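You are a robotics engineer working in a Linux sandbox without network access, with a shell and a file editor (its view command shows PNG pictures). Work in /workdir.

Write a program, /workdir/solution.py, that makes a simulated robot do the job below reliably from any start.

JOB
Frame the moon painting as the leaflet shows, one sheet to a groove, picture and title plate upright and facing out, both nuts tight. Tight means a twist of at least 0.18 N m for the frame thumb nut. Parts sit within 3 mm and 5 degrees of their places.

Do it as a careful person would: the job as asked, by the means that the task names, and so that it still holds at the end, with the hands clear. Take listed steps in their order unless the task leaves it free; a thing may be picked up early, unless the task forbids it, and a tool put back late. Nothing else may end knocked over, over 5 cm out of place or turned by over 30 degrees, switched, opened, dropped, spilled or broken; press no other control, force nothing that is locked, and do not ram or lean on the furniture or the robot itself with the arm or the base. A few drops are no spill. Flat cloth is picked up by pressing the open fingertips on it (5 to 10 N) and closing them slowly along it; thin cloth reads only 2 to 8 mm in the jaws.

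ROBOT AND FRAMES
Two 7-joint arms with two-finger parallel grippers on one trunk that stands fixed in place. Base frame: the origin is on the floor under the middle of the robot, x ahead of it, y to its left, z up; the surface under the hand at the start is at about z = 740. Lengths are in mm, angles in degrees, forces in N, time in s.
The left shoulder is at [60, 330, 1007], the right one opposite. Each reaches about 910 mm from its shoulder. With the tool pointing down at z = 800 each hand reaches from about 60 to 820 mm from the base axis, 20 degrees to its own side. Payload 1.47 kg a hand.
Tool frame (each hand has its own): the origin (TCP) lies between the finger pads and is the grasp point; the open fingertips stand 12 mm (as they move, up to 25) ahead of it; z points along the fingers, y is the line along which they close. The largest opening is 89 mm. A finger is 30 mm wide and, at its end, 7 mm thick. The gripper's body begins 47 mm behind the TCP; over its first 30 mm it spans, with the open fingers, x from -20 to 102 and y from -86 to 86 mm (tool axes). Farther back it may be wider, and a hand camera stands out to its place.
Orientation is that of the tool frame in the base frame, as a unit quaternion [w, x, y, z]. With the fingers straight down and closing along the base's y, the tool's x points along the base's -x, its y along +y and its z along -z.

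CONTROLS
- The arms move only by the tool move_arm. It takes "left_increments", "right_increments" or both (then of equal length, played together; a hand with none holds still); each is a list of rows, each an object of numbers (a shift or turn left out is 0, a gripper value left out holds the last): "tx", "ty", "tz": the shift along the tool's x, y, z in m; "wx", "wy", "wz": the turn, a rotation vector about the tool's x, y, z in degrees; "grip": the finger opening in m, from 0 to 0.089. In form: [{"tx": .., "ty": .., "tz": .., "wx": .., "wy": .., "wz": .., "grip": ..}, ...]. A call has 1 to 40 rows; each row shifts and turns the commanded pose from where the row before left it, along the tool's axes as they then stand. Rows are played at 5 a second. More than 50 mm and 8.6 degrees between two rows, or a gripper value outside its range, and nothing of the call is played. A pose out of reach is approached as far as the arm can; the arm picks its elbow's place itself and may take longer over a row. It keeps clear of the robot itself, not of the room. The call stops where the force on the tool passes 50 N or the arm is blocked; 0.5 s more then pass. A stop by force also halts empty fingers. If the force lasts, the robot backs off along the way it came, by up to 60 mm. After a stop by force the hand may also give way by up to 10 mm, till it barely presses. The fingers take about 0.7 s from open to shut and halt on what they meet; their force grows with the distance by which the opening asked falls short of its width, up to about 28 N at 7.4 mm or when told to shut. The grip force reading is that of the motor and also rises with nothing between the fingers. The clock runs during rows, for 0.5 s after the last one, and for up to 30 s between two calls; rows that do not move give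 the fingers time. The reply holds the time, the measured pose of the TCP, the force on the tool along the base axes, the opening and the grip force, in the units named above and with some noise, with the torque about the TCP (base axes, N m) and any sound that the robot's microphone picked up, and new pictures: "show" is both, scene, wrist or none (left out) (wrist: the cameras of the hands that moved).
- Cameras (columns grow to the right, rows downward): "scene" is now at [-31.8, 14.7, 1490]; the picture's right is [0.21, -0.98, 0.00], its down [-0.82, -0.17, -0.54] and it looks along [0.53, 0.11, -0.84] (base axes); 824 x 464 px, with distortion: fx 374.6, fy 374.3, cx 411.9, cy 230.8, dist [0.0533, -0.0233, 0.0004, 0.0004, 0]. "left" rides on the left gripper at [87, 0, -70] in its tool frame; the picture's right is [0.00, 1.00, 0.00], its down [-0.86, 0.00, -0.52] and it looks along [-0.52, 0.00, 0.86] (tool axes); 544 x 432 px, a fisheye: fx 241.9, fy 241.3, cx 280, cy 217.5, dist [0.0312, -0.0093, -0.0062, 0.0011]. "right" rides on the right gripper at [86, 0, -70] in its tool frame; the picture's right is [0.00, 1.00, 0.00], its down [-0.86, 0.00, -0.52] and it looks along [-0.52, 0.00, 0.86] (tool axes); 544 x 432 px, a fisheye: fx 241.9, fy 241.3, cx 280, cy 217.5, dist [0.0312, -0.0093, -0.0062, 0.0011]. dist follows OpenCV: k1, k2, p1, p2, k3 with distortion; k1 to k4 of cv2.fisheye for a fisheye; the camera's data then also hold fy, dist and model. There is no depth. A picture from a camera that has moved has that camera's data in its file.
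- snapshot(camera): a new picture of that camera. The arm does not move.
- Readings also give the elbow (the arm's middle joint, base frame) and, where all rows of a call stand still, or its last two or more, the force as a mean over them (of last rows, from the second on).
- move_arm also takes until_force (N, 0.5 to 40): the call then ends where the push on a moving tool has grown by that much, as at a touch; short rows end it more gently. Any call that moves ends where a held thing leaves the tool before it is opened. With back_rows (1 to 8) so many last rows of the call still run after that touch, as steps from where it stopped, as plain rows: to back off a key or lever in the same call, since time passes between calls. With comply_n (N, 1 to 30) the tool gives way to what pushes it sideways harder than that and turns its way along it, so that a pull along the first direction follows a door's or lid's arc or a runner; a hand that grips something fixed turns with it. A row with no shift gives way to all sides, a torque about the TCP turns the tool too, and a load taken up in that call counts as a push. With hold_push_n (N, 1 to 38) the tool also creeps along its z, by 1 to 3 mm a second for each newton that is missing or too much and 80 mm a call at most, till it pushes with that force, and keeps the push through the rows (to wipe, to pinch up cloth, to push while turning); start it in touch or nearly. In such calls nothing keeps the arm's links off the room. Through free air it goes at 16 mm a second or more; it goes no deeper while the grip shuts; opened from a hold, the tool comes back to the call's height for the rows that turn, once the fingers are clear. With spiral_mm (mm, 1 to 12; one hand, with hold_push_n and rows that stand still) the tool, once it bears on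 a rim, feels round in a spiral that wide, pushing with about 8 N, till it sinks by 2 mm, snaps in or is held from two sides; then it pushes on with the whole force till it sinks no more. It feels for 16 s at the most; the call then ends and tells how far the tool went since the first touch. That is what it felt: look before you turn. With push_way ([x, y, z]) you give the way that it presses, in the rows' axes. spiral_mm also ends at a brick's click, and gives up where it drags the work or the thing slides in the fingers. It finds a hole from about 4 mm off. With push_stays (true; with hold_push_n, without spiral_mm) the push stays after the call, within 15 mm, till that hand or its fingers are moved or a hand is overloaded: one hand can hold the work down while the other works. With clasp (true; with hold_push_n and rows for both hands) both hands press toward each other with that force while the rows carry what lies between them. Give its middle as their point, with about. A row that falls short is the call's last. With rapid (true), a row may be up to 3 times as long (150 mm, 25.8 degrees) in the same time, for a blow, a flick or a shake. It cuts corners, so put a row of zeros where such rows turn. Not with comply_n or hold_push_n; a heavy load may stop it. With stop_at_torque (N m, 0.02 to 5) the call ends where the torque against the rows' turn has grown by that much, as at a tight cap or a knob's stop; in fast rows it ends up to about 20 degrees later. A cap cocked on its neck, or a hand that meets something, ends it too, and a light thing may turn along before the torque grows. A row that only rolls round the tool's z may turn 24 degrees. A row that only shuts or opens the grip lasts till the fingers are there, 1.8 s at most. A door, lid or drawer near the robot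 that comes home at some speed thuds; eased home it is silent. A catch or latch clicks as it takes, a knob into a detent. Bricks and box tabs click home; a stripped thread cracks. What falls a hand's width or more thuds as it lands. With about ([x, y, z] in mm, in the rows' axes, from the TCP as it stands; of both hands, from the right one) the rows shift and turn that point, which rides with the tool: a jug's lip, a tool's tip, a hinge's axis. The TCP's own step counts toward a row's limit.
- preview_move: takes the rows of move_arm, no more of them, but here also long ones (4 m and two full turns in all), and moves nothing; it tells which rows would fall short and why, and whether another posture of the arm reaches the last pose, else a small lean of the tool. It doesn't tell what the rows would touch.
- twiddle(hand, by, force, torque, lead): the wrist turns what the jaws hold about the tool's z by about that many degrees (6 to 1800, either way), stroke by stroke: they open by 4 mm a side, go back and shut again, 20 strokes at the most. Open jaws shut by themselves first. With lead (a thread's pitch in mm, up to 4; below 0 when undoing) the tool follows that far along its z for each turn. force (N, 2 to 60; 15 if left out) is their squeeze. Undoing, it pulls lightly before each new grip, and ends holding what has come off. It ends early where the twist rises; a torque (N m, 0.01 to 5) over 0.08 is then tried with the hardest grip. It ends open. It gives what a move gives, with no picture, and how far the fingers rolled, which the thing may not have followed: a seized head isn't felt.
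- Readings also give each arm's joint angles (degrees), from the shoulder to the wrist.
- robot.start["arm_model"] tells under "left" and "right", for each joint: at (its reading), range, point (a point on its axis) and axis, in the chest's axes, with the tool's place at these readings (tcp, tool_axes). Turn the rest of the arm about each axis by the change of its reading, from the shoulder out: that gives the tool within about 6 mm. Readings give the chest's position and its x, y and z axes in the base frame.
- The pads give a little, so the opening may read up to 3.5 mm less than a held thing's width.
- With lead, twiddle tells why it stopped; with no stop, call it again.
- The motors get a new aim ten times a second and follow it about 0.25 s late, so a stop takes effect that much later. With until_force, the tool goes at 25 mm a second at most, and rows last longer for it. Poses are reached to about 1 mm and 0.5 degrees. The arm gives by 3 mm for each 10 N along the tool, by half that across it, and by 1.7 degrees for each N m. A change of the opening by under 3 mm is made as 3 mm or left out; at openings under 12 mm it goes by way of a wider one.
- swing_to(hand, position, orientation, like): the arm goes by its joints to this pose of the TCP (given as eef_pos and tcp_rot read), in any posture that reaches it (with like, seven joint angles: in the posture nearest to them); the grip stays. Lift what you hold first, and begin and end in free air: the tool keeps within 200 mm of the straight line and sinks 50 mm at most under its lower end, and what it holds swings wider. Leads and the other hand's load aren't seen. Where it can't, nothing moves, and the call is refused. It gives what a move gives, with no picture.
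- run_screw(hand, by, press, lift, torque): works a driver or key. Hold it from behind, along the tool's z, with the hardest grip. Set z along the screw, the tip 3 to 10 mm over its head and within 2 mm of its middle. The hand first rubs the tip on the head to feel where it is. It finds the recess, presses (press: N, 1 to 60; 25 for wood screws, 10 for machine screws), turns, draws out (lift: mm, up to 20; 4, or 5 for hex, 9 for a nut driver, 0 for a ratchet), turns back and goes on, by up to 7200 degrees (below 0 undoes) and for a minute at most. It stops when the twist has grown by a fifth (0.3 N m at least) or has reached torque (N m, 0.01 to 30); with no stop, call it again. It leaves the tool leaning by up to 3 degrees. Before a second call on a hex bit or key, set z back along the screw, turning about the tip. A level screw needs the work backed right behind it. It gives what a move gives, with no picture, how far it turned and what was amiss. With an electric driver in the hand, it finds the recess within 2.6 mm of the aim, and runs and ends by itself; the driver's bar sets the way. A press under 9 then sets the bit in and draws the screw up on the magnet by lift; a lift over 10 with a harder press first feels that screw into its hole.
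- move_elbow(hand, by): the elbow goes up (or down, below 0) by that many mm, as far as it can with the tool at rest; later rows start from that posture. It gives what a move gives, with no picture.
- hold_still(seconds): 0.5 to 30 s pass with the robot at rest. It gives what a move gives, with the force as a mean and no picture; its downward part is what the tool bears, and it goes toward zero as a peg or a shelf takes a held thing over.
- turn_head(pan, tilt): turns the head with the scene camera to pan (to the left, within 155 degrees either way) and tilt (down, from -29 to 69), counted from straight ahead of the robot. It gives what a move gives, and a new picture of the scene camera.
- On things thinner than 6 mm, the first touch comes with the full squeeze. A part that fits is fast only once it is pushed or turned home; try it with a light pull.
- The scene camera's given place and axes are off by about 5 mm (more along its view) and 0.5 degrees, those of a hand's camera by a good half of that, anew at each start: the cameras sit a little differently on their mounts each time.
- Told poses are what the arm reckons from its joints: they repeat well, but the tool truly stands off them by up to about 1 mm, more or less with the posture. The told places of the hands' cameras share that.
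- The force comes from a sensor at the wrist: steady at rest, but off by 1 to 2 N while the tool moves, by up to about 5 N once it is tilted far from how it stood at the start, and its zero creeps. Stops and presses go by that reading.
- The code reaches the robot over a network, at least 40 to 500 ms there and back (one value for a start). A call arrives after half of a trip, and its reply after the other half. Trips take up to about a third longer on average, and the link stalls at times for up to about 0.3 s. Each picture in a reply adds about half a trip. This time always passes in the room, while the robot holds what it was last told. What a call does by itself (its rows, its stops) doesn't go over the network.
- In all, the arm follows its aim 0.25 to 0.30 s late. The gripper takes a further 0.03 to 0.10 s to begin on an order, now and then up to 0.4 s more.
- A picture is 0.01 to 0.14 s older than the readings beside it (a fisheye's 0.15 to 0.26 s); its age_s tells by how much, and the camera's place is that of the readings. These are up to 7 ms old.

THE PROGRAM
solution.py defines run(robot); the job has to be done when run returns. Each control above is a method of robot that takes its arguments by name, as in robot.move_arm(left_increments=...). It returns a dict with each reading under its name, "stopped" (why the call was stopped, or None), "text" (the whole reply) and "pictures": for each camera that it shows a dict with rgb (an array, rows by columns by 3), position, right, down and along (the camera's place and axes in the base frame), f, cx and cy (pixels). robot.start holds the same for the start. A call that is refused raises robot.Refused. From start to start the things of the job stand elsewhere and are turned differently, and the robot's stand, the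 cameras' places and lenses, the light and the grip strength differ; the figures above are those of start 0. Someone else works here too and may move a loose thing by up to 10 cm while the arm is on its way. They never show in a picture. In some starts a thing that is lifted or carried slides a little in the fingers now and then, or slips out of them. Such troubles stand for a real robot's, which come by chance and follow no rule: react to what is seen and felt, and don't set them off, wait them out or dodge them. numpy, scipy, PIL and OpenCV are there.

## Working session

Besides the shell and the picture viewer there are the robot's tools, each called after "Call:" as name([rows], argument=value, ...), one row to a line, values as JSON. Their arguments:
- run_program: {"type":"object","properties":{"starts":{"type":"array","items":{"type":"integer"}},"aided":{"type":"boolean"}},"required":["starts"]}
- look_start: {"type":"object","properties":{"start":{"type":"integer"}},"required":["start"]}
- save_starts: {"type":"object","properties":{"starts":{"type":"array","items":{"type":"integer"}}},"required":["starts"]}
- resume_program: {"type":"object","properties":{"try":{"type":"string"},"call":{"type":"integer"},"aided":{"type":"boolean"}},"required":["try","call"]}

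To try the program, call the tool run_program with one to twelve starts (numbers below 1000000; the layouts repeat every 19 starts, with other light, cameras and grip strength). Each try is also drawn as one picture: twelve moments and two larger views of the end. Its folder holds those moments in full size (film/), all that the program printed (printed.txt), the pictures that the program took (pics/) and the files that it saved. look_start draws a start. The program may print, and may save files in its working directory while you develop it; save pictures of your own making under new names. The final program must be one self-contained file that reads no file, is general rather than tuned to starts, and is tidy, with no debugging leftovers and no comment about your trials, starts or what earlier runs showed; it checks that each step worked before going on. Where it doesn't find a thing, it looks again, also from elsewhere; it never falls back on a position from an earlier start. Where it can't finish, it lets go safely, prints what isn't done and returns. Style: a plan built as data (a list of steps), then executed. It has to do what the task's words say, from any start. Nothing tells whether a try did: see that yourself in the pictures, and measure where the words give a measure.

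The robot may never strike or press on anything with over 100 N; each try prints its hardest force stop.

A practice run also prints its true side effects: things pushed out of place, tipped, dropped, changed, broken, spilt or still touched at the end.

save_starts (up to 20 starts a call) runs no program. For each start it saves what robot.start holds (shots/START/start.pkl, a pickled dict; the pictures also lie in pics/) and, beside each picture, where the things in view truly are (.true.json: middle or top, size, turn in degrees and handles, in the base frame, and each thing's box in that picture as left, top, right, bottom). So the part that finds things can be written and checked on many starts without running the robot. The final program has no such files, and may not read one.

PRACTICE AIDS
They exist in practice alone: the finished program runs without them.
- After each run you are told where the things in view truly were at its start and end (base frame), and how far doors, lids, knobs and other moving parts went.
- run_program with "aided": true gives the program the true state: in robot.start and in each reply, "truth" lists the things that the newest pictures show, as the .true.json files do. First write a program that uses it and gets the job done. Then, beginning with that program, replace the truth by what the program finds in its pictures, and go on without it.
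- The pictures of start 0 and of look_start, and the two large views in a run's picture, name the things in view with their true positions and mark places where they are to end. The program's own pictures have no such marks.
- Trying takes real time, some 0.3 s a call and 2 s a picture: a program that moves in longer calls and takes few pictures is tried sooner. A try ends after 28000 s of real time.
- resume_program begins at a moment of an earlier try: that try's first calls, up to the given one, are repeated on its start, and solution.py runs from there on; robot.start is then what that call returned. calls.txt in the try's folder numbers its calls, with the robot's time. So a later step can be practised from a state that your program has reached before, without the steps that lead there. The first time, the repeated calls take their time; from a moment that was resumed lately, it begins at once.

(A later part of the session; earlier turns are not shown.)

```bash
cd /workdir && cat src/60_scene.py src/70_job.py
```

```text
# ---------------------------------------------------------------- what is where

class Missed(Trouble):
    """A part is not where it was thought to be."""


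class Part:
    def __init__(self, name, shape, T):
        self.name, self.shape, self.pose = name, shape, T
        self.seat = None            # its pose on the foot, once it is fitted
        self.sure = True            # whether it has been seen well enough to be taken
        self.tight = False

    @property
    def box(self):
        return self.shape.at(self.pose)


LOOSE = (('rail', RAIL, walnut, 1, Box((-200, -440, 0), (200, 440, 20))),
         ('side', SIDE, walnut, 2, Box((-200, -440, 0), (300, 440, 62))),
         ('nut', NUT, brass, 2, Box((-200, -440, -8), (200, 440, 16))))


class Scene:
    """The poses of the board, the leaflet, the foot and the parts."""

    def __init__(self, board):
        self.board, self.foot, self.leaflet, self.parts = board, board @ FOOT_ON_BOARD, None, []

    def free(self, name):
        return [part for part in self.parts if part.name == name and part.seat is None]

    def fitted(self, seat):
        """The part that sits on this seat, or None."""
        return next((part for part in self.parts if part.seat is not None and offset(part.seat, seat) < 2
                     and abs((part.seat - seat)[2, 3]) < 7), None)

    def move_foot(self, T):
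        self.foot = T
        for part in self.parts:
            if part.seat is not None:
                part.pose = T @ part.seat

    def grounds(self):
        return [BOARD.at(self.board), Box((-600, -1000, -200), (600, 1000, BOARD.low[2]), self.board)]

    def behind_leaflet(self):
        return [] if self.leaflet is None else [Box(LEAFLET.low, LEAFLET.high + 60 * X, self.leaflet @ LEAFLET.T)]

    def things(self, but=None):
        """Boxes round all that stands on the board."""
        return ([box.at(self.board) for box in FIXTURES] + [box.at(self.foot) for box in (FOOT, *RODS)]
                + [part.box for part in self.parts if part is not but])

    def blockers(self, but=None):
        """Boxes round what may hide a part."""
        return [BOARD.at(self.board)] + self.things(but)

    def obstacles(self, but=None):
        standing = [part.box.grown(4) for part in self.parts if part is not but and part.shape is SHEET and part.seat is None]
        return self.things(but) + standing + self.behind_leaflet()

    def airspace(self):
        """The room over the board in which a loose part may turn up."""
        return [Box(BOARD.low, BOARD.high + 108 * Z, self.board)]

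    # Finding the parts

    def find_standing(self, views):
        """Enter the sheets and the plate, which wait in their stands."""
        for name, stand in zip(('backing board', 'painting', 'mount', 'pane'), SHEET_STANDS):
            self.parts.append(Part(name, SHEET, self.board @ shift(*stand, STAND_FLOOR + SHEET.high[2])))
        self.parts.append(Part('plate', PLATE, self.board @ shift(*PLATE_STAND, STAND_FLOOR + PLATE.high[2])))
        for part in self.parts:
            part.pose, support = self.in_stand(part, nearest_views(views, part.pose, 8))

    def in_stand(self, part, views):
        """The pose of a sheet or the plate that leans in its stand, and the support."""
        base = levelled(part.pose @ shift(z=part.shape.low[2]))
        fits = [locate(part.shape.edges, base @ turn(Y, leaning) @ shift(z=part.shape.high[2]), views, self.blockers(part),
                       (0.8, 2, 0.7, 0.1, 3, 0.5), pivot=base) for leaning in (-4.5, 0, 4.5)]
        T, fit = max(fits, key=lambda entry: entry[1].support)
        return T, fit.support

    def find_loose(self, views):
        """Enter the rail, the sides and the nuts that are not yet fitted. Gives the names of those not found."""
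        missing = []
        self.parts = [part for part in self.parts if part.seat is not None or part.shape in (SHEET, PLATE)]
        for name, shape, colour, count, region in LOOSE:
            count -= sum(part.name == name for part in self.parts)
            if count > 0:
                found = self.candidates(shape, colour, views, region.at(self.board), count)
                self.parts += [Part(name, shape, T) for T in found]
                missing += [name] * (count - len(found))
        for part in self.parts:
            if part.seat is None and part.shape in (SIDE, RAIL, NUT):
                self.orient(part, views)
                part.sure &= tilt(part.pose) < 3 and BOARD.at(self.board).gap(part.pose[:3, 3] - part.shape.high[2] * Z - 5 * Z) < -2
        return missing

    def candidates(self, shape, colour, views, region, count):
        """The poses of up to count things of a shape in the region."""
        search = Search(views, colour, self.board, [box.grown(2) for box in self.things()], self.behind_leaflet())
        tried, rated = [], []
        for contrast, rough in search.best_poses(shape, region, count + 4):
            if contrast > 0.2 and all(shape.at(T).gap(rough[:3, 3]) > 6 for T in tried) and sum(merit > 1.3 for merit, _ in rated) < count:
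                T, support = pin_down(shape, rough, nearest_views(views, rough, 6), self.blockers(), self.board)
                tried.append(T)
                rated.append((support + search.contrast(shape.outline, T[None], 2.5)[0], T))
        return [T for merit, T in sorted(rated, key=lambda entry: -entry[0])[:count] if merit > 0.9]

    def orient(self, part, views, keep_ends=False):
        """Turn a part's frame so that its z is its top, and a side's x points out of the grooved face."""
        top, outward = part.pose[:3, 2], part.pose[:3, 3] - self.board[:3, 3]
        if not keep_ends and (top[2] if abs(top[2]) > 0.2 else top @ outward) < 0:
            part.pose = part.pose @ turn(X, 180)
        if part.shape is SIDE:
            ahead, behind = (ribbing(views, part.pose, face, self.blockers(part)) for face in (1, -1))
            part.sure = ahead is not None or behind is not None
            if (0.04 if ahead is None else ahead) < (0.04 if behind is None else behind):
                part.pose = part.pose @ turn(Z, 180)

    def foot_in(self, views, hiding):
        """The pose in which the views show the foot. hiding are boxes round what a hand puts in the way."""
        fitted = [part for part in self.parts if part.seat is not None]
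        edges = sum((RAIL.edges.at(part.seat) for part in fitted if part.shape is RAIL), FRAME_EDGES)
        T = levelled(self.foot, self.board[2, 3])
        for searched in (False, True):
            if searched:
                places = grid(np.arange(-100, 101, 10), np.arange(-100, 101, 10), [0], np.arange(-30, 31, 10))
                poses = levelled(self.foot, self.board[2, 3]) @ [level(*where) for where in places.reshape(-1, 4)]
                T = Search(views, walnut, self.board, hiding).climb(FOOT, poses, vec(5, 5, 0, 0, 0, 3), 8)[1]
            for reaches in ((12, 8, 5, 3), (5, 3, 2, 2))[not searched:]:
                blockers = [part.shape.at(raised(T @ part.seat, -1.5)) for part in fitted] + hiding
                T, fit = locate(edges, T, views, blockers, (3, 3, 0.5, 0.1, 0.1, 2), reaches)
            if fit.support > 0.6 and fit.count > 30:
                return T
        raise Missed('the foot is not where it was')


# ---------------------------------------------------------------- the worker

# Poses over the board from which the left hand looks at it: x, y, z, yaw, pitch. The right hand's are mirrored.
SURVEY = ((-30, 270, 270, 70, 0), (110, 240, 280, 165, 0), (10, 120, 240, 265, 0), (-70, 60, 250, 180, -20),
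          (-70, -10, 260, 95, 20), (110, -10, 280, 30, 0))
# How a part may have slid in the fingers: along the tool's x and z, and about its y.
SLIDES = ((0, 0, 0), (0, 5, 0), (0, 0, 6), (0, 0, -6), (5, 0, 0), (-5, 0, 0), (0, 6, 12), (0, 6, -12))


class Worker:
    """Finds the parts, takes them and puts them down."""

    def __init__(self, robot):
        self.robot, self.hands = robot, [Hand(robot, 'left'), Hand(robot, 'right')]
        self.scene, self.views = None, []
        self.move, self.held = None, None       # the move in hand, and its part's pose in the tool's frame
        self.origin = None                      # where that part was taken

    # Getting about

    def load(self, hand):
        return [self.move.part.shape.at(self.held)] if self.held is not None and self.move.hand is hand else []

    def other(self, hand):
        return self.hands[hand is self.hands[0]]

    def bulk(self, hand):
        """Boxes round a hand and what it holds."""
        return [box.at(hand.pose) for box in gripper_boxes(hand.opening) + self.load(hand)]

    def travel(self, hand, goal):
        """Bring a hand to a pose, the other one out of its way. False if there is no way."""
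        self.park(self.other(hand))
        return self.go(hand, goal)

    def go(self, hand, goal):
        if self.scene is None:
            return hand.travel(goal, [Box((-2000, -2000, 0), (2000, 2000, TABLE_HEIGHT + 180))])
        obstacles = self.scene.obstacles(None if self.held is None else self.move.part) + self.scene.grounds()
        return hand.travel(goal, obstacles + self.bulk(self.other(hand)), self.scene.airspace(), self.load(hand))

    def park(self, hand):
        if distance(hand.pose, hand.rest) > 30 and not self.go(hand, hand.rest):
            hand.move(hand.within_reach(shift(z=max(hand.rest[2, 3] - hand.pose[2, 3], 0)) @ hand.pose))
            hand.call('swing_to', hand=hand.name, position=list(hand.rest[:3, 3]), orientation=quaternion(hand.rest))

    # Looking

    def look_round(self, board, offset=0.0):
        """Views of the board from both hands' cameras."""
        views = []
        for hand in self.hands:
            for x, y, z, yaw, pitch in SURVEY:
                goal = board @ pointing_down(x - offset, y * hand.sign, z + offset, (yaw + offset) * hand.sign, pitch)
                if self.travel(hand, hand.within_reach(goal)):
                    if hand.opening < 80:
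                        hand.grip(89)
                    views.append(hand.look())
        return views

    def survey(self):
        """Find the board and all that is on it."""
        for hand in self.hands:
            self.park(hand)
        for pan, tilt_down in ((12, 54), (-15, 54), (40, 54), (12, 40)):
            overview = View(self.robot.turn_head(pan=pan, tilt=tilt_down)['pictures']['scene'])
            board = find_board([overview])
            if board is not None:
                self.views = self.look_round(board)
                board, foot, support = calibrate(self.views, find_board([overview, *self.views]))
                if support > 0.65:
                    break
        else:
            raise Trouble('the board with the foot is not to be seen')
        self.scene = Scene(board)
        self.scene.move_foot(foot)
        self.scene.leaflet = find_leaflet([overview, *self.views], board)
        self.scene.find_standing(self.views)
        self.find_loose()

    def find_loose(self):
        for offset in (25, 50, None):
            missing = self.scene.find_loose(self.views)
            if not missing:
                return
            if offset:
                self.views += self.look_round(self.scene.board, offset)
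        raise Trouble(f'not found: {", ".join(missing)}')

    def look_again(self):
        self.views = self.look_round(self.scene.board)
        self.scene.move_foot(self.scene.foot_in(self.views, []))
        self.find_loose()

    def inspect(self, part):
        """Look at a part from close by and from several sides, for its exact pose."""
        scene, views = self.scene, []
        x, y, top = *part.pose[:2, 3], highest(part.shape, part.pose)
        for yaw in heading(part.pose[:3, int(abs(part.pose[2, 0]) > 0.7)]) + vec(0, 180, 90, 270):
            poses = np.array([pointing_down(x, y, top + height, yaw, pitch) @ shift(x=back)
                              for height in (60, 100, 140) for pitch in (0, 20, -20) for back in (0, -60)])
            extra = np.array([distance(T, part.pose) / 40 for T in poses])
            extra[clearance(poses, gripper_boxes(89), scene.obstacles()) < 20] = np.inf
            options = sorted(((cost, n, hand) for hand in self.hands for n, cost in enumerate(hand.effort(poses) + extra) if cost < np.inf),
                             key=lambda option: option[0])
            for _, n, hand in options[:4]:
                if self.travel(hand, poses[n]):
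                    hand.grip(89)
                    views.append(hand.look())
                    break
        colour = next(colour for name, _, colour, _, _ in LOOSE if name == part.name)
        scene.parts.remove(part)
        found = scene.candidates(part.shape, colour, views, centred(70, 70, 40).at(pose(None, part.pose[:3, 3])), 1)
        scene.parts.append(part)
        if not found:
            raise Missed(f'the {part.name} is not where it was')
        part.pose = found[0] @ turn(X, 180 * (found[0][:3, 2] @ part.pose[:3, 2] < 0))
        scene.orient(part, views, keep_ends=part.shape is SIDE)
        part.sure = True

    def sight(self, part, views):
        """Correct the pose of a part that is about to be taken."""
        scene = self.scene
        if part.shape in (SHEET, PLATE):
            T, support = scene.in_stand(part, views)
        else:
            spread = (3, 3, 0.7, 0.1, 0.1, 4) if tilt(part.pose) < 3 else (1.5, 1.5, 1.5, 2, 2, 2)
            T, fit = locate(part.shape.edges, part.pose, views[-1:], scene.blockers(part), spread, (10, 7, 4, 3, 2, 2))
            support = fit.support * (fit.count >= 15)
            if part.shape is NUT:
                T = at_height(T, part.pose[2, 3], views[-1].eye)
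        if support < (0.3 if part.shape in (SHEET, PLATE) else 0.5):
            raise Missed(f'the {part.name} is not where it was')
        part.pose = T

    def sight_held(self, view):
        """Correct the held part's pose in the fingers."""
        tool, shape = view.tool, self.move.part.shape
        pivot, hiding = tool @ shift(z=15), self.scene.blockers(self.move.part)
        spread = (0.01, 1.5, 0.01, 0.4, 0.01, 0.4) if shape is SHEET else (2, 1, 1.5, 0.2, 1.5, 0.2)
        best = (0.0, None)
        for x, z, by in SLIDES[:1] if shape in (SHEET, NUT) else SLIDES:
            start = pivot @ nudge((x, 0, z, 0, by, 0)) @ inverse(pivot) @ tool @ self.held
            T, fit = locate(shape.edges, start, [view], hiding, spread, (10, 7, 4, 3, 2, 2), pivot)
            if fit.support > best[0] + 0.15:
                best = (fit.support, T)
            if best[0] > 0.65:
                break
        support, T = best
        if support > 0.4:
            self.held = inverse(tool) @ (at_height(T, (tool @ self.held)[2, 3], view.eye) if shape is NUT else T)

    # Choosing how to take a part

    def room(self, tools, part, opening, heights):
        """For each pose, the gripper's least gap to other things up to a height over it; none if it meets the ground."""
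        boxes, obstacles = gripper_boxes(opening), self.scene.obstacles(part)
        room = 30.0 * (clearance(tools, boxes, self.scene.grounds(), 2.0) > 1.2)
        for share in np.linspace(0, 1, 6):
            if (still := room > 0).any():
                room[still] = np.minimum(room[still], clearance(backed_off(tools, share * heights)[still], boxes, obstacles, 15.0))
        return room

    def pick_costs(self, part, poses, grasp):
        """For each hand, what it costs to grip the part so at each of these poses; infinite where it cannot."""
        tools = poses @ grasp.T
        standoffs = highest(part.shape, poses) + STANDOFF - tools[:, 2, 3]
        costs = np.array([np.maximum(hand.effort(tools), hand.effort(backed_off(tools, standoffs))) for hand in self.hands])
        if (within := costs.min(0) < np.inf).any():
            room = self.room(tools[within], part, grasp.opening, standoffs[within])
            costs[:, within] += np.where(room > 3, 4 * ramp(room, 12, 3), np.inf)
        return costs + grasp.cost + 3 * np.abs(tools[:, 2, 1])

    def choose(self, parts, goals, hover, release=0.0, steepest=180, goal_costs=0.0):
        """The easiest move of one of the parts to one of the goals. None if there is none."""
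        options = []
        for part, grasp in ((part, grasp) for part in parts for grasp in GRASPS[part.shape] if abs(grasp.pitch) <= steepest):
            for hand, cost in zip(self.hands, self.pick_costs(part, part.pose[None], grasp)[:, 0]):
                if cost < np.inf:
                    ends = goals @ grasp.T
                    costs = cost + goal_costs + np.maximum(hand.effort(ends), hand.effort(raised(ends, hover)))
                    options += [(costs[n], Move(part, hand, grasp, goals[n], hover)) for n in np.argsort(costs)[:12] if costs[n] < np.inf]
        options.sort(key=lambda option: option[0])
        clear = (move for _, move in options
                 if self.room(raised(move.goal @ move.grasp.T, release)[None], move.part, move.grasp.width + 14, 60) > 4)
        return next((move for move in itertools.islice(clear, 40) if move.hand.can_visit(move.stops)), None)

    # Taking and letting go

    def take(self, move):
        """Grip the part and lift it."""
        part, hand, grasp = move.part, move.hand, move.grasp
        self.move, views = move, []
        if abs(hand.opening - grasp.opening) > 3 and hand.pose[2, 3] > self.scene.board[2, 3] + 200:
            hand.grip(grasp.opening)
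        for aside in (-60, 0) if part.shape is SHEET else (0,):
            over = shift(*aside * self.scene.board[:3, 0]) @ backed_off(move.pick, move.standoff)
            if not self.travel(hand, hand.within_reach(over, 5)):
                raise Trouble(f'there is no way to the {part.name}')
            if abs(hand.opening - grasp.opening) > 3:
                hand.grip(grasp.opening)
            views.append(hand.look())
        self.sight(part, views)
        hand.settle(backed_off(self.upright(move), move.standoff - 25))
        if hand.touch(self.upright(move), 5, 4) and distance(hand.pose, self.upright(move)) > 3:
            raise Missed(f'the fingers met something on their way to the {part.name}')
        if part.shape is not SHEET:
            self.sight(part, [hand.look()])
        if distance(hand.pose, self.upright(move)) > 5:
            raise Missed(f'the {part.name} has moved')
        if distance(hand.pose, self.upright(move)) > 1.5:
            hand.touch(self.upright(move), 5)
        off = step_of(inverse(hand.pose) @ self.upright(move))
        hand.grip(0)
        if not grasp.width - min(3.5, grasp.width / 2) < hand.opening < grasp.width + 2.5:
            raise Missed(f'the fingers did not close on the {part.name}')
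        self.held = nudge(off * (1, 0, 1, 0, 1, 0)) @ inverse(grasp.T)
        self.origin = hand.pose @ self.held
        hand.move(raised(hand.aim, 30), 8)

    def upright(self, move):
        """Where the tool is to grip. A sheet or the plate is taken as if it stood straight in its stand."""
        part = move.part
        if part.shape in (SHEET, PLATE):
            base = part.pose @ shift(z=part.shape.low[2])
            return levelled(base) @ shift(z=part.shape.high[2]) @ move.grasp.T
        return move.pick

    def let_go(self, gap=7.0):
        """Open the fingers and draw them up, clear of the part."""
        hand, part = self.move.hand, self.move.part
        part.pose, self.held = hand.pose @ self.held, None
        hand.grip(min(self.move.grasp.width + 2 * gap, 89))
        hand.move(hand.within_reach(backed_off(hand.aim, highest(part.shape, part.pose) - hand.pose[2, 3] + 60), 3), 12)

    def withdraw(self, hand):
        """Take an empty hand up and out of whatever it has been at."""
        rise = self.scene.board[2, 3] + 230 - hand.pose[2, 3]
        if rise > 0:
            if hand.reading('grip_force') > 5:
                hand.grip(min(hand.opening + 14, 89))
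            hand.move(hand.within_reach(backed_off(hand.aim, rise), 3), 15)

    def recover(self):
        """After a mishap: put back what is still held, get the hands out and look for everything anew."""
        if self.held is not None:
            self.put_down(self.origin)
        for hand in self.hands:
            self.withdraw(hand)
        self.look_again()

    # Setting right a part that cannot be fitted as it lies

    def resting_goals(self, part, postures):
        """Goals on free spots of the board in each of the postures and any yaw, and their costs."""
        scene, goals, rooms = self.scene, [], []
        spots = place(scene.board, grid(np.arange(-130, 131, 20), np.arange(-370, 371, 20), [0]).reshape(-1, 3))
        for posture, yaw in itertools.product(postures, range(0, 360, 30)):
            poses = np.tile(level(0, 0, -lowest(part.shape, posture), yaw) @ posture, (len(spots), 1, 1))
            corners = place(poses[0], part.shape.outline.points) + spots[:, None]
            poses[:, :3, 3] += spots
            room = clearance(poses, [part.shape], scene.obstacles(part), 70.0)
            room *= (np.abs(BOARD.at(scene.board).local(corners))[..., :2] < BOARD.high[:2] - 8).all((1, 2))
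            for _ in range(6):
                if room.max() > 15:
                    goals.append(poses[room.argmax()])
                    rooms.append(room.max())
                    room[np.linalg.norm(spots - spots[room.argmax()], axis=1) < 70] = 0
        goals = np.reshape(goals, (-1, 4, 4))
        rested = np.array([laid_flat(part.shape, T, scene.board) for T in goals]).reshape(-1, 4, 4)
        onward = [self.pick_costs(part, rested, grasp).min(0) for grasp in GRASPS[part.shape] if abs(grasp.pitch) <= 45 and grasp.cost < 2.3]
        return goals, 2 * ramp(np.array(rooms), 70, 15) + np.min(onward, axis=0)

    def set_right(self, part):
        """Put the part on a free spot: upright if that can be done, else in a way that is better to get at."""
        goals, costs = self.resting_goals(part, [np.eye(4)])
        move = self.choose([part], goals, 30, steepest=50, goal_costs=costs)
        if move is None and part.shape is NUT:
            goals, costs = self.resting_goals(part, [turn(Y, 30) @ turn(Z, yaw) for yaw in range(0, 360, 45)])
            move = self.choose([part], goals, 30, goal_costs=costs)
        if move is None and part.shape is SIDE:
            goals, costs = self.resting_goals(part, [turn(Y, 90) @ turn(Z, yaw) for yaw in range(0, 360, 90)])
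            move = self.choose([part], goals, 30, goal_costs=costs)
        if move is None:
            raise Trouble(f'the {part.name} cannot be taken where it lies')
        self.take(move)
        self.put_down(move.goal)
        part.sure = False

    def put_down(self, goal):
        hand = self.move.hand
        self.carry(raised(goal, 30))
        self.sight_held(hand.look())
        hand.settle(raised(goal, 12) @ inverse(self.held))
        hand.touch(raised(hand.aim, -18), 3, 2)
        self.let_go()

    def finish(self):
        """Put back what is still held, and take the hands away."""
        try:
            if self.held is not None:
                self.put_down(self.origin)
            for hand in self.hands:
                self.park(hand)
        except Trouble as trouble:
            print(f'The hands could not be cleared: {trouble}.')

    def carry(self, goal):
        if not self.travel(self.move.hand, goal @ inverse(self.held)):
            raise Trouble(f'there is no way to carry the {self.move.part.name}')
```

```bash
cd /workdir && cat src/80_steps.py src/90_plan.py dev/x_log.py dev/x_drop.py dev/t_fallen.py dev/dv.py dev/lg.sh
```

```text
# ---------------------------------------------------------------- the steps

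# Shifts of the aim from one try to the next, across the frame and along it.
RETRIES = ((0, 0), (0, 0), (0.9, 0), (-0.9, 0), (0, 1.2), (0, -1.2), (1.5, 0), (-1.5, 0))
THREAD = 6.0                        # how far a nut has to be screwed down


class Insert:
    """A step: lower a part onto its seat on the foot.

    hover is the height over the seat at which it is lined up. aside is how far behind that the hand has to be
    for its camera to see the frame past the part.
    """

    def __init__(self, title, name, seat, hover, turns=(0,), aside=0.0):
        self.title, self.name, self.seat = title, name, seat
        self.hover, self.turns, self.aside = hover, turns, aside

    def is_done(self, scene):
        return scene.fitted(self.seat) is not None

    def attempt(self, worker):
        scene = worker.scene
        parts = scene.free(self.name)
        for part in parts:
            if not part.sure:
                worker.inspect(part)
        shape, goals = parts[0].shape, np.array([scene.foot @ self.seat @ turn(Z, yaw) for yaw in self.turns])
        move = worker.choose(parts, goals, self.hover, 24 * (shape is SHEET), {NUT: 30, SIDE: 45}.get(shape, 90))
        if move is None:
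            if shape in (SHEET, PLATE):
                raise Trouble(f'the {self.name} is out of reach')
            worker.set_right(parts[0])
            return
        seat = inverse(scene.foot) @ move.goal
        worker.take(move)
        worker.carry(raised(scene.foot @ shift(self.aside) @ seat, self.hover))
        felt = 0.0
        for x, y in RETRIES:
            self.line_up(worker, seat)
            free = move.hand.wrench
            if self.lower(worker, shift(x, y * (felt == 0) + felt) @ seat):
                break
            if shape is SHEET:
                felt -= np.clip(self.bearing_point(worker, free) / 50, -1.4, 1.4)
        else:
            raise Trouble(f'the {self.name} does not go in')
        worker.let_go(6 if shape is SHEET else 7)
        move.part.seat = seat
        scene.move_foot(scene.foot)
        self.check(worker)

    def check(self, worker):
        scene, hand, part = worker.scene, worker.move.hand, worker.move.part
        view = hand.look()
        scene.move_foot(scene.foot_in([view], []))
        locate(part.shape.edges, part.pose, [view], scene.blockers(part), (2, 2, 2, 1, 1, 1))

    def line_up(self, worker, seat):
        """Bring the held part over its seat, by pictures that show both."""
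        scene, hand = worker.scene, worker.move.hand
        if self.height(worker, seat) < self.hover - 3:
            hand.move(raised(hand.aim, self.hover - self.height(worker, seat)), 8)
        for tried in range(4):
            wanted = raised(scene.foot @ shift(self.aside) @ seat, self.hover) @ inverse(worker.held)
            if tried and distance(hand.aim, wanted) < 2.5 and angle(hand.aim, wanted) < 1:
                break
            hand.settle(wanted)
            view = hand.look()
            scene.move_foot(scene.foot_in([view], [box.at(hand.pose) for box in worker.load(hand)]))
            worker.sight_held(view)
        if self.aside:
            hand.settle(raised(scene.foot @ seat, self.hover) @ inverse(worker.held))

    def height(self, worker, seat):
        """How far the held part is above its seat."""
        return (worker.move.hand.pose @ worker.held - worker.scene.foot @ seat)[2, 3]

    def lower(self, worker, seat):
        """Lower the held part to where it can be let go. False if it is stopped before that."""
        hand, shape = worker.move.hand, worker.move.part.shape
        goal, force = worker.scene.foot @ seat @ inverse(worker.held), 3.5
        release, slack = 0.0, 4.0 if shape is RAIL else 2.5
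        if shape is SHEET:
            tips = min(box.at(inverse(worker.held)).skin(50)[:, 2].min() for box in finger_boxes(14))
            release = SHEET.high[2] - tips + 2
        for _ in range(4):
            heights = np.arange(release - 2.5 * (shape is not SHEET), self.height(worker, seat), 3)[::-1]
            hand.follow([raised(goal, height) for height in heights], until_force=force)
            height = self.height(worker, seat)
            if height - release < slack:
                return True
            bottom = seat[2, 3] + height + shape.low[2]
            if shape is PLATE or shape is SHEET and bottom > SIDE_TOP - 8:
                break
            if bottom > ROD_TOP - 14:
                hand.press(8)
                if self.height(worker, seat) > height - 1.5:
                    hand.press(6, spiral_mm=2.5)
                if self.height(worker, seat) < slack:
                    return True
                goal = shift(*0.6 * (hand.pose @ worker.held - goal @ worker.held)[:2, 3]) @ goal
            elif force == 10:
                break
            force = 10
        return False

    def bearing_point(self, worker, free):
        """Where along the frame the held part bears on it. free is the wrench without any touch."""
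        hand = worker.move.hand
        for _ in range(5):
            hand.follow([raised(hand.aim, -0.7)] * 2)
            if (push := hand.wrench - free)[2] > 1.6:
                return 1000 * push[3:] @ worker.scene.foot[:3, 0] / push[2] + \
                    (inverse(worker.scene.foot) @ hand.pose)[1, 3]
        return 0.0


class Tighten:
    """A step: screw down the nut that sits on a rod."""

    def __init__(self, title, seat):
        self.title, self.seat = title, seat

    def is_done(self, scene):
        return scene.fitted(self.seat).tight

    def attempt(self, worker):
        scene, nut = worker.scene, worker.scene.fitted(self.seat)
        poses = np.array([levelled(nut.pose) @ pointing_down(0, 0, 20.5, yaw) for yaw in range(0, 360, 15)])
        costs = np.array([hand.effort(raised(poses, 35)) + np.abs(hand.roll(poses)) / 90 for hand in worker.hands])
        number, yaw = np.unravel_index(costs.argmin(), costs.shape)
        hand, goal = worker.hands[number], poses[yaw]
        if not worker.travel(hand, raised(goal, 35)):
            raise Trouble('the nut is out of reach')
        hand.grip(44)
        hand.settle(raised(goal, 20))
        view = hand.look()
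        scene.move_foot(scene.foot_in([view], []))
        T, fit = locate(NUT.edges, nut.pose, [view], [], (2, 2, 2, 0.1, 0.1, 1))
        if fit.support < 0.5:
            nut.seat = None
            raise Missed('the nut is not on its rod')
        goal[:2, 3] = at_height(T, nut.pose[2, 3], view.eye)[:2, 3]
        hand.follow([raised(goal, height) for height in range(18, -1, -3)], until_force=5)
        for _ in range(5):
            stopped = hand.call('twiddle', hand=hand.name, by=1300, force=15, torque=0.25, lead=1.0)
            log('twiddle', hand.reply['text'].replace('\n', ' | ')[-330:])
            if stopped:
                break
        nut.seat = raised(nut.seat, self.seat[2, 3] - nut.seat[2, 3])
        hand.grip(44)
        hand.move(raised(hand.aim, 35))
        view = hand.look()
        scene.move_foot(scene.foot_in([view], []))
        locate(NUT.edges, nut.pose, [view], [], (0.1, 0.1, 3, 0.1, 0.1, 1))
        nut.tight = 'rose to the torque' in stopped


# ---------------------------------------------------------------- the plan

NUT_SEATS = [shift(FRAME_X, y, SIDE_TOP + 14 + 7) for y in (ROD_Y, -ROD_Y)]

PLAN = [
    Insert('left side', 'side', level(FRAME_X, POCKET_Y, FLOOR + 56, -90), hover=145),
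    Insert('right side', 'side', level(FRAME_X, -POCKET_Y, FLOOR + 56, 90), hover=145),
    *[Insert(name, name, shift(FRAME_X + x, 0, FOOT_TOP + 52.5), hover=115)
      for name, x in zip(('backing board', 'painting', 'mount', 'pane'), GROOVES)],
    Insert('top rail', 'rail', shift(FRAME_X, 0, SIDE_TOP + 7), hover=35, turns=(0, 180), aside=55),
    Insert('left nut', 'nut', raised(NUT_SEATS[0], THREAD), hover=16, turns=range(0, 360, 15)),
    Tighten('left nut tight', NUT_SEATS[0]),
    Insert('right nut', 'nut', raised(NUT_SEATS[1], THREAD), hover=16, turns=range(0, 360, 15)),
    Tighten('right nut tight', NUT_SEATS[1]),
    Insert('title plate', 'plate', shift(SLOT_X, 0, FLOOR + 11), hover=16),
]


def execute(plan, worker):
    """Work at the first step that is not done, until none is left."""
    attempts = dict.fromkeys(plan, 0)
    while step := next((step for step in plan if not step.is_done(worker.scene)), None):
        attempts[step] += 1
        if attempts[step] > 6:
            raise Trouble(f'the step "{step.title}" keeps failing')
        try:
            step.attempt(worker)
        except Trouble as trouble:
            print(f'{step.title}: {trouble}; looking again.')
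            if isinstance(trouble, Slipped):
                worker.held = None
            worker.recover()


def run(robot):
    worker = Worker(robot)
    try:
        worker.survey()
        execute(PLAN, worker)
    except Trouble as trouble:
        left = itertools.dropwhile(lambda step: worker.scene and step.is_done(worker.scene), PLAN)
        print(f'Stopped: {trouble}. Not done: {", ".join(step.title for step in left)}.')
    worker.finish()


import pickle, sys, time, traceback
np.set_printoptions(precision=1,suppress=True,linewidth=200)
LOG=open('log.txt','w');ALL=open('all.txt','w');PICS=[];REC=[];CALLS=[0];W=[];T0=time.time()
def log(*a): print('[%d]'%CALLS[0],*a,file=LOG,flush=True)
_print=print
def say(*a): _print(*a); _print('[%d] SAY'%CALLS[0],*a,file=LOG,flush=True)
def print(*a,**k):
    if k: _print(*a,**k)
    else: say(*a)
_call=Hand.call
def call(self,control,**k):
    try: return _call(self,control,**k)
    finally:
        CALLS[0]+=1;r=self.reply;rows=k.get(self.name+'_increments',[])
        _print(CALLS[0],self.name[0],sys._getframe(2).f_code.co_name,sys._getframe(3).f_code.co_name,len(rows),np.round(self.pose[:3,3],1).tolist(),np.round(turn_vector(self.pose@DOWN),2).tolist(),self.reading('joint angles').round().tolist(),file=ALL,flush=True)
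        if r.get('stopped') or r.get('sound') or control!='move_arm' or 'until_force' in k or 'hold_push_n' in k or 'stop_at_torque' in k or np.linalg.norm(self.reading('contact_force'))>5 or self.reading('elbow')[2]<1000 or any('grip' in q for q in rows):
            log('  t%.0f'%r['t'],self.name[0],control[:4],len(rows),' '.join('%s=%s'%(q[:6],k[q]) for q in k if 'increments' not in q and q not in('hand','push_way','position','orientation')),'p',self.pose[:3,3],'F',self.reading('contact_force'),'T',self.reading('wrist_torque').round(2).tolist(),'op',self.opening,'elb %.0f'%self.reading('elbow')[2],(r.get('stopped') or '').replace('the force on the tool changed by as much as was asked','TOUCH').replace(' (left hand)','').replace(' (right hand)','').split('; the commanded')[0][:150],r.get('sound') or '')
Hand.call=call
_look=Hand.look
def look(self):
    v=_look(self);v.n=len(PICS);v.truth=self.reply.get('truth') or [];v.hand=self.name
    PICS.append(dict(hand=self.name,picture=v.picture,opening=v.opening,truth=v.truth,told=self.mount.told,error=self.mount.error.copy(),why=sys._getframe(1).f_code.co_name,t=self.reply['t']));return v
Hand.look=look
SHAPES={'SIDE':SIDE,'RAIL':RAIL,'NUT':NUT,'SHEET':SHEET,'PLATE':PLATE,'FOOT':FOOT}
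_locate=locate
def locate(edges,T,views,blockers,spread,reaches=(8,5,3,2,2),pivot=None):
    R,fit=_locate(edges,T,views,blockers,spread,reaches,pivot);who=sys._getframe(1).f_code.co_name
    if who=='foot_in': who='foot/'+sys._getframe(2).f_code.co_name
    if who!='pin_down' and views:
        name=next((n for n,s in SHAPES.items() if s.edges is edges),'FOOT' if who.startswith('foot') else 'other');d=inverse(T)@R;e=''
        C=R@shift(z=77) if name=='FOOT' else R
        ts=[t for t in getattr(views[-1],'truth',[]) if np.linalg.norm(C[:3,3]-t['centre'])<25 and 'board' not in t['name'][8:] or t['name']=='backing board' and np.linalg.norm(C[:3,3]-t['centre'])<25]
        if ts:
            t=min(ts,key=lambda t:np.linalg.norm(C[:3,3]-t['centre']));e='err %s tilt %.1f/%d'%(C[:3,3]-t['centre'],min(tilt(R),180-tilt(R)),t['tilt'])
        if who=='in_stand' or sys._getframe(2).f_code.co_name=='in_stand': STAND.append((R,fit.support,fit.count,e))
        elif who=='sight_held': HELD.append((R,fit.support,fit.count,e))
        else: log(who,name,'v',[v.n for v in views if hasattr(v,'n')][:3],'sup %.2f n %d'%(fit.support,fit.count),'d',(R-T)[:3,3],'%.1f'%angle(R,T),e)
        REC.append(dict(who=who,name=name,rows=edges.rows if name in('other','FOOT') and edges is not FRAME_EDGES else None,T=T,R=R,views=[getattr(v,'n',-1) for v in views],blockers=[(b.low,b.high,b.T) for b in blockers],spread=spread,reaches=reaches,pivot=pivot,support=fit.support))
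    return R,fit
HELD=[]
_sh=Worker.sight_held
def sight_held(self,view,*a):
    HELD.clear();old=self.held
    try: return _sh(self,view,*a)
    finally:
        R=view.tool@self.held;h=min(HELD,key=lambda h:distance(h[0],R)+angle(h[0],R));d=self.held@inverse(old)
        log('held v',view.n,'sup %.2f n %d x%d'%(h[1],h[2],len(HELD)),'d',(self.held-old)[:3,3],turn_vector(d),h[3])
Worker.sight_held=sight_held
STAND=[]
_is=Scene.in_stand
def in_stand(self,part,views):
    STAND.clear();T,s=_is(self,part,views);h=max(STAND,key=lambda h:h[1])
    log('stand',part.name,[v.n for v in views][:3],'sup',[round(h[1],2) for h in STAND],'d',(T-part.pose)[:3,3],h[3]);return T,s
Scene.in_stand=in_stand
_bp=Insert.bearing_point
def bearing_point(self,w,free):
    r=_bp(self,w,free);log('BEARS %.0f'%r,(w.move.hand.wrench-free).round(2).tolist());return r
Insert.bearing_point=bearing_point
_lo=Insert.lower
def lower(self,w,seat):
    r=_lo(self,w,seat);h=w.move.hand;log('LOWER',self.name,r,'aim',(seat-self.seat)[:2,3],'at',(inverse(w.scene.foot)@h.pose@w.held-self.seat)[:3,3],'turn',turn_vector(h.pose@w.held@inverse(w.scene.foot@seat)));return r
Insert.lower=lower
_take=Worker.take
def take(self,m):
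    log('TAKE',m.part.name,m.hand.name,'pitch',m.grasp.pitch,'w',m.grasp.width,'cost %.1f'%m.grasp.cost,'at',(inverse(self.scene.board)@m.part.pose)[:3,3],'tilt %.0f'%tilt(m.part.pose),'to',(inverse(self.scene.board)@m.goal)[:3,3],'cpu %.0f'%time.process_time());return _take(self,m)
Worker.take=take
_fl=Scene.find_loose
def find_loose(self,views):
    r=_fl(self,views);log('FOUND',[(p.name,(inverse(self.board)@p.pose)[:3,3].round().tolist(),round(float(tilt(p.pose))),bool(p.sure)) for p in self.parts if p.seat is None and p.shape not in(SHEET,PLATE)],'missing',r);return r
Scene.find_loose=find_loose
_init=Worker.__init__
def init(self,robot): _init(self,robot);W.append(self)
Worker.__init__=init
_run=run
def run(robot):
    try: _run(robot)
    except Exception: _print(traceback.format_exc()[-700:]);log(traceback.format_exc())
    sc=W[0].scene
    for p in PICS:
        p['picture']=dict(p['picture']);p['picture']['rgb']=cv2.imencode('.png',np.ascontiguousarray(p['picture']['rgb']))[1]
    pickle.dump(dict(pics=PICS,rec=REC,errors={h.name:h.mount.error for h in W[0].hands},board=sc and sc.board,foot=sc and sc.foot,leaflet=sc and sc.leaflet),open('rec.pkl','wb'))
    log('END real %.0f cpu %.0f pics %d'%(time.time()-T0,time.process_time(),len(PICS)))

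# dev experiment: let sheets and the plate fall on their way, and record views of where they land
def drop(w,name,k,rng):
    sc=w.scene;step=next(s for s in PLAN if getattr(s,'name','')==name);part=sc.free(name)[0]
    m=w.choose([part],np.array([sc.foot@step.seat]),step.hover,24*(part.shape is SHEET),90)
    w.take(m);h=m.hand
    legs=next(h.ways(raised(m.goal,step.hover+20)@inverse(w.held),gripper_boxes(2)+w.load(h),sc.obstacles(part)+sc.grounds(),sc.airspace()))
    poses=[T for leg in legs for T in leg];n=len(legs[0])
    k=int(k*n) if k<1 else n+int((k-1)*len(legs[1]))
    rows=rows_through(h.aim,poses[:k+1]);rows[-1]['grip']=0.03
    try: h.play(rows+[{}])
    except Slipped: pass
    REC.append(dict(who='drop',name=name,T=h.pose@w.held,views=[len(PICS)]));log('DROP',name,k,n,(inverse(sc.board)@h.pose@w.held)[:3,3])
    w.held=None;sc.parts.remove(part);w.withdraw(h)
def _run(robot):
    w=Worker(robot);w.survey();rng=np.random.default_rng(int(abs(w.scene.board[1,3])*1000)+int(robot.start['pictures']['left']['rgb'].sum()))
    if rng.random()<0.5: jobs=[('backing board',rng.uniform(0,1.25)),('painting',rng.uniform(0,1.25)),('plate',rng.uniform(0,1.5))]
    else: jobs=[('backing board',rng.uniform(1.45,1.65)),('painting',rng.uniform(1.45,1.65)),('mount',rng.uniform(0,1.2)),('pane',rng.uniform(0,1.2)),('plate',rng.uniform(0,1.3))]
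    for name,k in jobs:
        try: drop(w,name,k,rng)
        except Trouble as t: log('TROUBLE',name,t);w.held=None;[w.withdraw(h) for h in w.hands]
    REC.append(dict(who='after',name='',views=[len(PICS)],parts=[(p.name,p.pose) for p in w.scene.parts]))
    w.look_round(w.scene.board)
    for h in w.hands: w.park(h)
exec(open('/workdir/dev/dv.py').read())
import time
np.set_printoptions(precision=1)
TN={'backing board':'backing board','painting':'moon painting','mount':'window mount','pane':'acrylic pane','plate':'title plate'}
SH=dict(side=SIDE,rail=RAIL,nut=NUT,plate=PLATE)
ims=[]
for s in map(int,sys.argv[1:]):
    R=load_rec('/workdir/runs/031_start%d'%s);B=R['board'];aft=[r for r in R['rec'] if r['who']=='after'][0];V=R['V'][aft['views'][0]:]
    known=[b.at(B) for b in FIXTURES]+[b.at(R['foot']) for b in (FOOT,*RODS)]+[SH.get(n,SHEET).at(T) for n,T in aft['parts']]
    for r in R['rec']:
        if r['who']!='drop': continue
        t=[t for v in V for t in named(v.truth,TN[r['name']])][0];shape=SH.get(r['name'],SHEET);t0=time.time()
        T,m=find_fallen(shape,r['T'],V,known,B)
        print(s,r['name'][:5],'drop',(inverse(B)@r['T'])[:3,3].round(),'merit %.2f'%m,'err',T[:3,3]-t['centre'],'tilt %.0f/%d'%(tilt(T),t['tilt']),'%.0fs'%(time.time()-t0),flush=True)
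        if np.linalg.norm(T[:3,3]-t['centre'])<5: known.append(shape.at(T))
import sys,glob,json,pickle,os
src=''.join(open(f).read() for f in sorted(glob.glob('/workdir/src/*.py')))
exec(compile(src,'src','exec'))
np.set_printoptions(precision=2,suppress=True,linewidth=170)
def loadpic(png):
    d=json.load(open(png.replace('.png','.json')));d['rgb']=cv2.imread(png)[:,:,::-1].copy();return d
def qpose(r,h):
    q=r[h+'_tcp_rot'];return pose(Rotation.from_quat([q[1],q[2],q[3],q[0]]).as_matrix(),r[h+'_eef_pos'])
def tile(ims,cols):
    H=max(i.shape[0] for i in ims);W=max(i.shape[1] for i in ims)
    rows=(len(ims)+cols-1)//cols
    M=np.zeros((rows*H,cols*W,3),np.uint8)
    for k,i in enumerate(ims):
        if i.ndim==2: i=np.dstack([i]*3)
        M[k//cols*H:k//cols*H+i.shape[0],k%cols*W:k%cols*W+i.shape[1]]=i
    return M
def draw(view,terms=(),x=None,sc=2,crop=None,pts=None):
    im=cv2.resize(view.rgb[:,:,::-1],None,fx=sc,fy=sc,interpolation=cv2.INTER_CUBIC)
    for t in terms:
        if t.view is not view: continue
        px=view.pixels(place(t.where(x),t.points));m=t.misses(x)
        for p,mm,s in zip(px,m,t.strength):
            c=(0,255,0) if abs(mm)<0.9 and s>0.3 else (0,0,255)
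            cv2.circle(im,tuple(int(round(a)) for a in (p+0.5)*sc-0.5),1 if sc>1.5 else 0,c,-1)
    if pts is not None:
        for p in view.project(pts): cv2.circle(im,tuple(int(round(a)) for a in (p+0.5)*sc-0.5),1 if sc>1.5 else 0,(255,0,255),-1)
    if crop: im=im[int(crop[1]*sc):int(crop[3]*sc),int(crop[0]*sc):int(crop[2]*sc)]
    return im
def ortho(view,T,ur,vr,sc=10,gr=5,gamma=0.7):
    U,V=np.meshgrid(np.arange(ur[0],ur[1],1/sc),np.arange(vr[0],vr[1],1/sc))
    m=view.project(place(T,np.stack([U,V,0*U],-1))).astype(np.float32)
    im=cv2.remap(view.rgb,m[...,0],m[...,1],cv2.INTER_CUBIC)[:,:,::-1].copy()
    im=(255*(im/255.)**gamma).astype(np.uint8)
    if gr:
        for a in np.arange(np.ceil(ur[0]/gr)*gr,ur[1],gr):
            for b in np.arange(np.ceil(vr[0]/gr)*gr,vr[1],gr):
                cv2.circle(im,(int(round((a-ur[0])*sc)),int(round((b-vr[0])*sc))),1,(0,255,0),-1)
            cv2.putText(im,'%d'%a,(int((a-ur[0])*sc)-6,10),0,0.35,(0,255,255),1)
        for b in np.arange(np.ceil(vr[0]/gr)*gr,vr[1],gr): cv2.putText(im,'%d'%b,(0,int((b-vr[0])*sc)+4),0,0.35,(0,255,255),1)
    return im
def load_survey(d):
    S=pickle.load(open(d+'/survey.pkl','rb'))
    Ms={}
    for h,T in S['mounts'].items():
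        m=Mount.__new__(Mount);m.told=T;m.error=np.eye(4);Ms[h]=m
    V=[View(p,Ms.get(h),o) for h,p,o in S['views']]
    return V,Ms,S['truth']
def tpose(t,dy=90): return level(*t['centre'],t['yaw']+dy)
def named(tr,n): return [t for t in tr if t['name']==n]
def P4(a): return level(a[0],a[1],a[2],a[3])
def edge_offsets(terms,x,minn=20,tol=1.8):
    import collections
    acc=collections.defaultdict(list)
    for t in terms:
        m=t.misses(x);T=t.where(x);base=t.view.pixels(place(T,t.points))
        D=np.stack([((t.view.pixels(place(T,t.points+0.1*e))-base)*t.normals).sum(1)/0.1 for e in np.eye(3)],1)
        for p,mm,dd,s in zip(t.points,m,D,t.strength):
            ax=np.abs(dd).argmin() if np.abs(dd).min()<0.02 else None
            i=np.abs(t.edges.rows[:,:3]-p).sum(1).argmin(); ax=np.abs(t.edges.rows[i,3:6]).argmax()
            if s>.5 and abs(mm)<tol: acc[(getattr(t,'tag',''),'xyz'[ax],tuple(float(round(v,2)) for v in np.delete(p,ax)))].append(np.r_[np.delete(dd,ax),-mm])
    for k in sorted(acc):
        a=np.array(acc[k])
        if len(a)<minn: continue
        w=np.ones(len(a))
        for it in range(5):
            N=a[:,:2].T@(a[:,:2]*w[:,None])+0.3*np.eye(2);s=np.linalg.solve(N,a[:,:2].T@(w*a[:,2]));r=a[:,:2]@s-a[:,2];w=1/(1+(r/0.5)**2)
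        print(k,len(a),'->',np.array(k[2])+s,'+-',0.4*np.sqrt(np.diag(np.linalg.inv(N))),'rms %.2f'%np.median(np.abs(r)))
def layout(s):
    th={}
    for c in ['scene','left','right']:
        for t in json.load(open(f'/workdir/shots/{s%19}/pics/000_{c}.true.json'))['things']: th[(t['name'],tuple(t['centre']))]=t
    return list(th.values())
_ls=load_survey
def load_survey(d):
    V,Ms,_=_ls(d);return V,Ms,layout(int(d.split('start')[1]))
SURVEYS={int(d.split('start')[1]):d for d in sorted(glob.glob('/workdir/runs/02[12]_start*'))}
def calibrated(s,redo=False):
    d=SURVEYS[s];V,Ms,tr=load_survey(d);W=[v for v in V if v.mount]
    if redo or not os.path.exists(d+'/cal.pkl'):
        B0=find_board(W);B,F,sup=calibrate(W,B0)
        pickle.dump((B,F,sup,{k:m.error for k,m in Ms.items()},B0),open(d+'/cal.pkl','wb'))
    B,F,sup,E,B0=pickle.load(open(d+'/cal.pkl','rb'))
    for k in E: Ms[k].error=E[k]
    return dict(V=W,Ms=Ms,tr=tr,B=B,F=F,sup=sup,B0=B0,scene=V[0])
def xyz(T): return np.r_[T[:3,3],heading(T[:3,0])]
def why(w,part,T,opening,heights):
    poses=[backed_off(T,h) for h in heights];boxes=gripper_boxes(opening);obs=w.scene.obstacles(part)+w.scene.grounds()
    g=np.array([[clearance(poses,[b],[o]).min() for o in obs] for b in boxes]);i,j=np.unravel_index(g.argmin(),g.shape)
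    return 'gap %.1f box %d vs %s at %s'%(g.min(),i,(2*obs[j].half).round(),(inverse(w.scene.board)@obs[j].middle)[:3,3].round())
def load_rec(d):
    d=glob.glob('/workdir/runs/'+d+'*')[0] if not os.path.isdir(d) else d
    R=pickle.load(open(d+'/rec.pkl','rb'));Ms={};V=[]
    for n,p in enumerate(R['pics']):
        if p['hand'] not in Ms:
            m=Mount.__new__(Mount);m.told=p['told'];m.error=R['errors'][p['hand']];Ms[p['hand']]=m
        pic=dict(p['picture']);pic['rgb']=cv2.imdecode(pic['rgb'],1)
        v=View(pic,Ms[p['hand']],p['opening']);v.n=n;v.truth=p['truth'];v.why=p['why'];v.t=p['t'];v.hand=p['hand'];V.append(v)
    R['V']=V;return R
#!/bin/bash
# lg.sh run [from [to]]: short log
awk -v a=${2:-28} -v b=${3:-9999} '{n=substr($1,2)+0; if(n>=a&&n<=b||$1!~/^\[/)print}' /workdir/runs/$1/log.txt | grep -v "move 2  p" | sed -E 's/ +/ /g; s/\[ /[/g; s/ \]/]/g; s/-0\.([] ])/0\1/g; s/ elb [0-9]+//; s/stopped in row/row/' | cut -c1-${W:-150}
```

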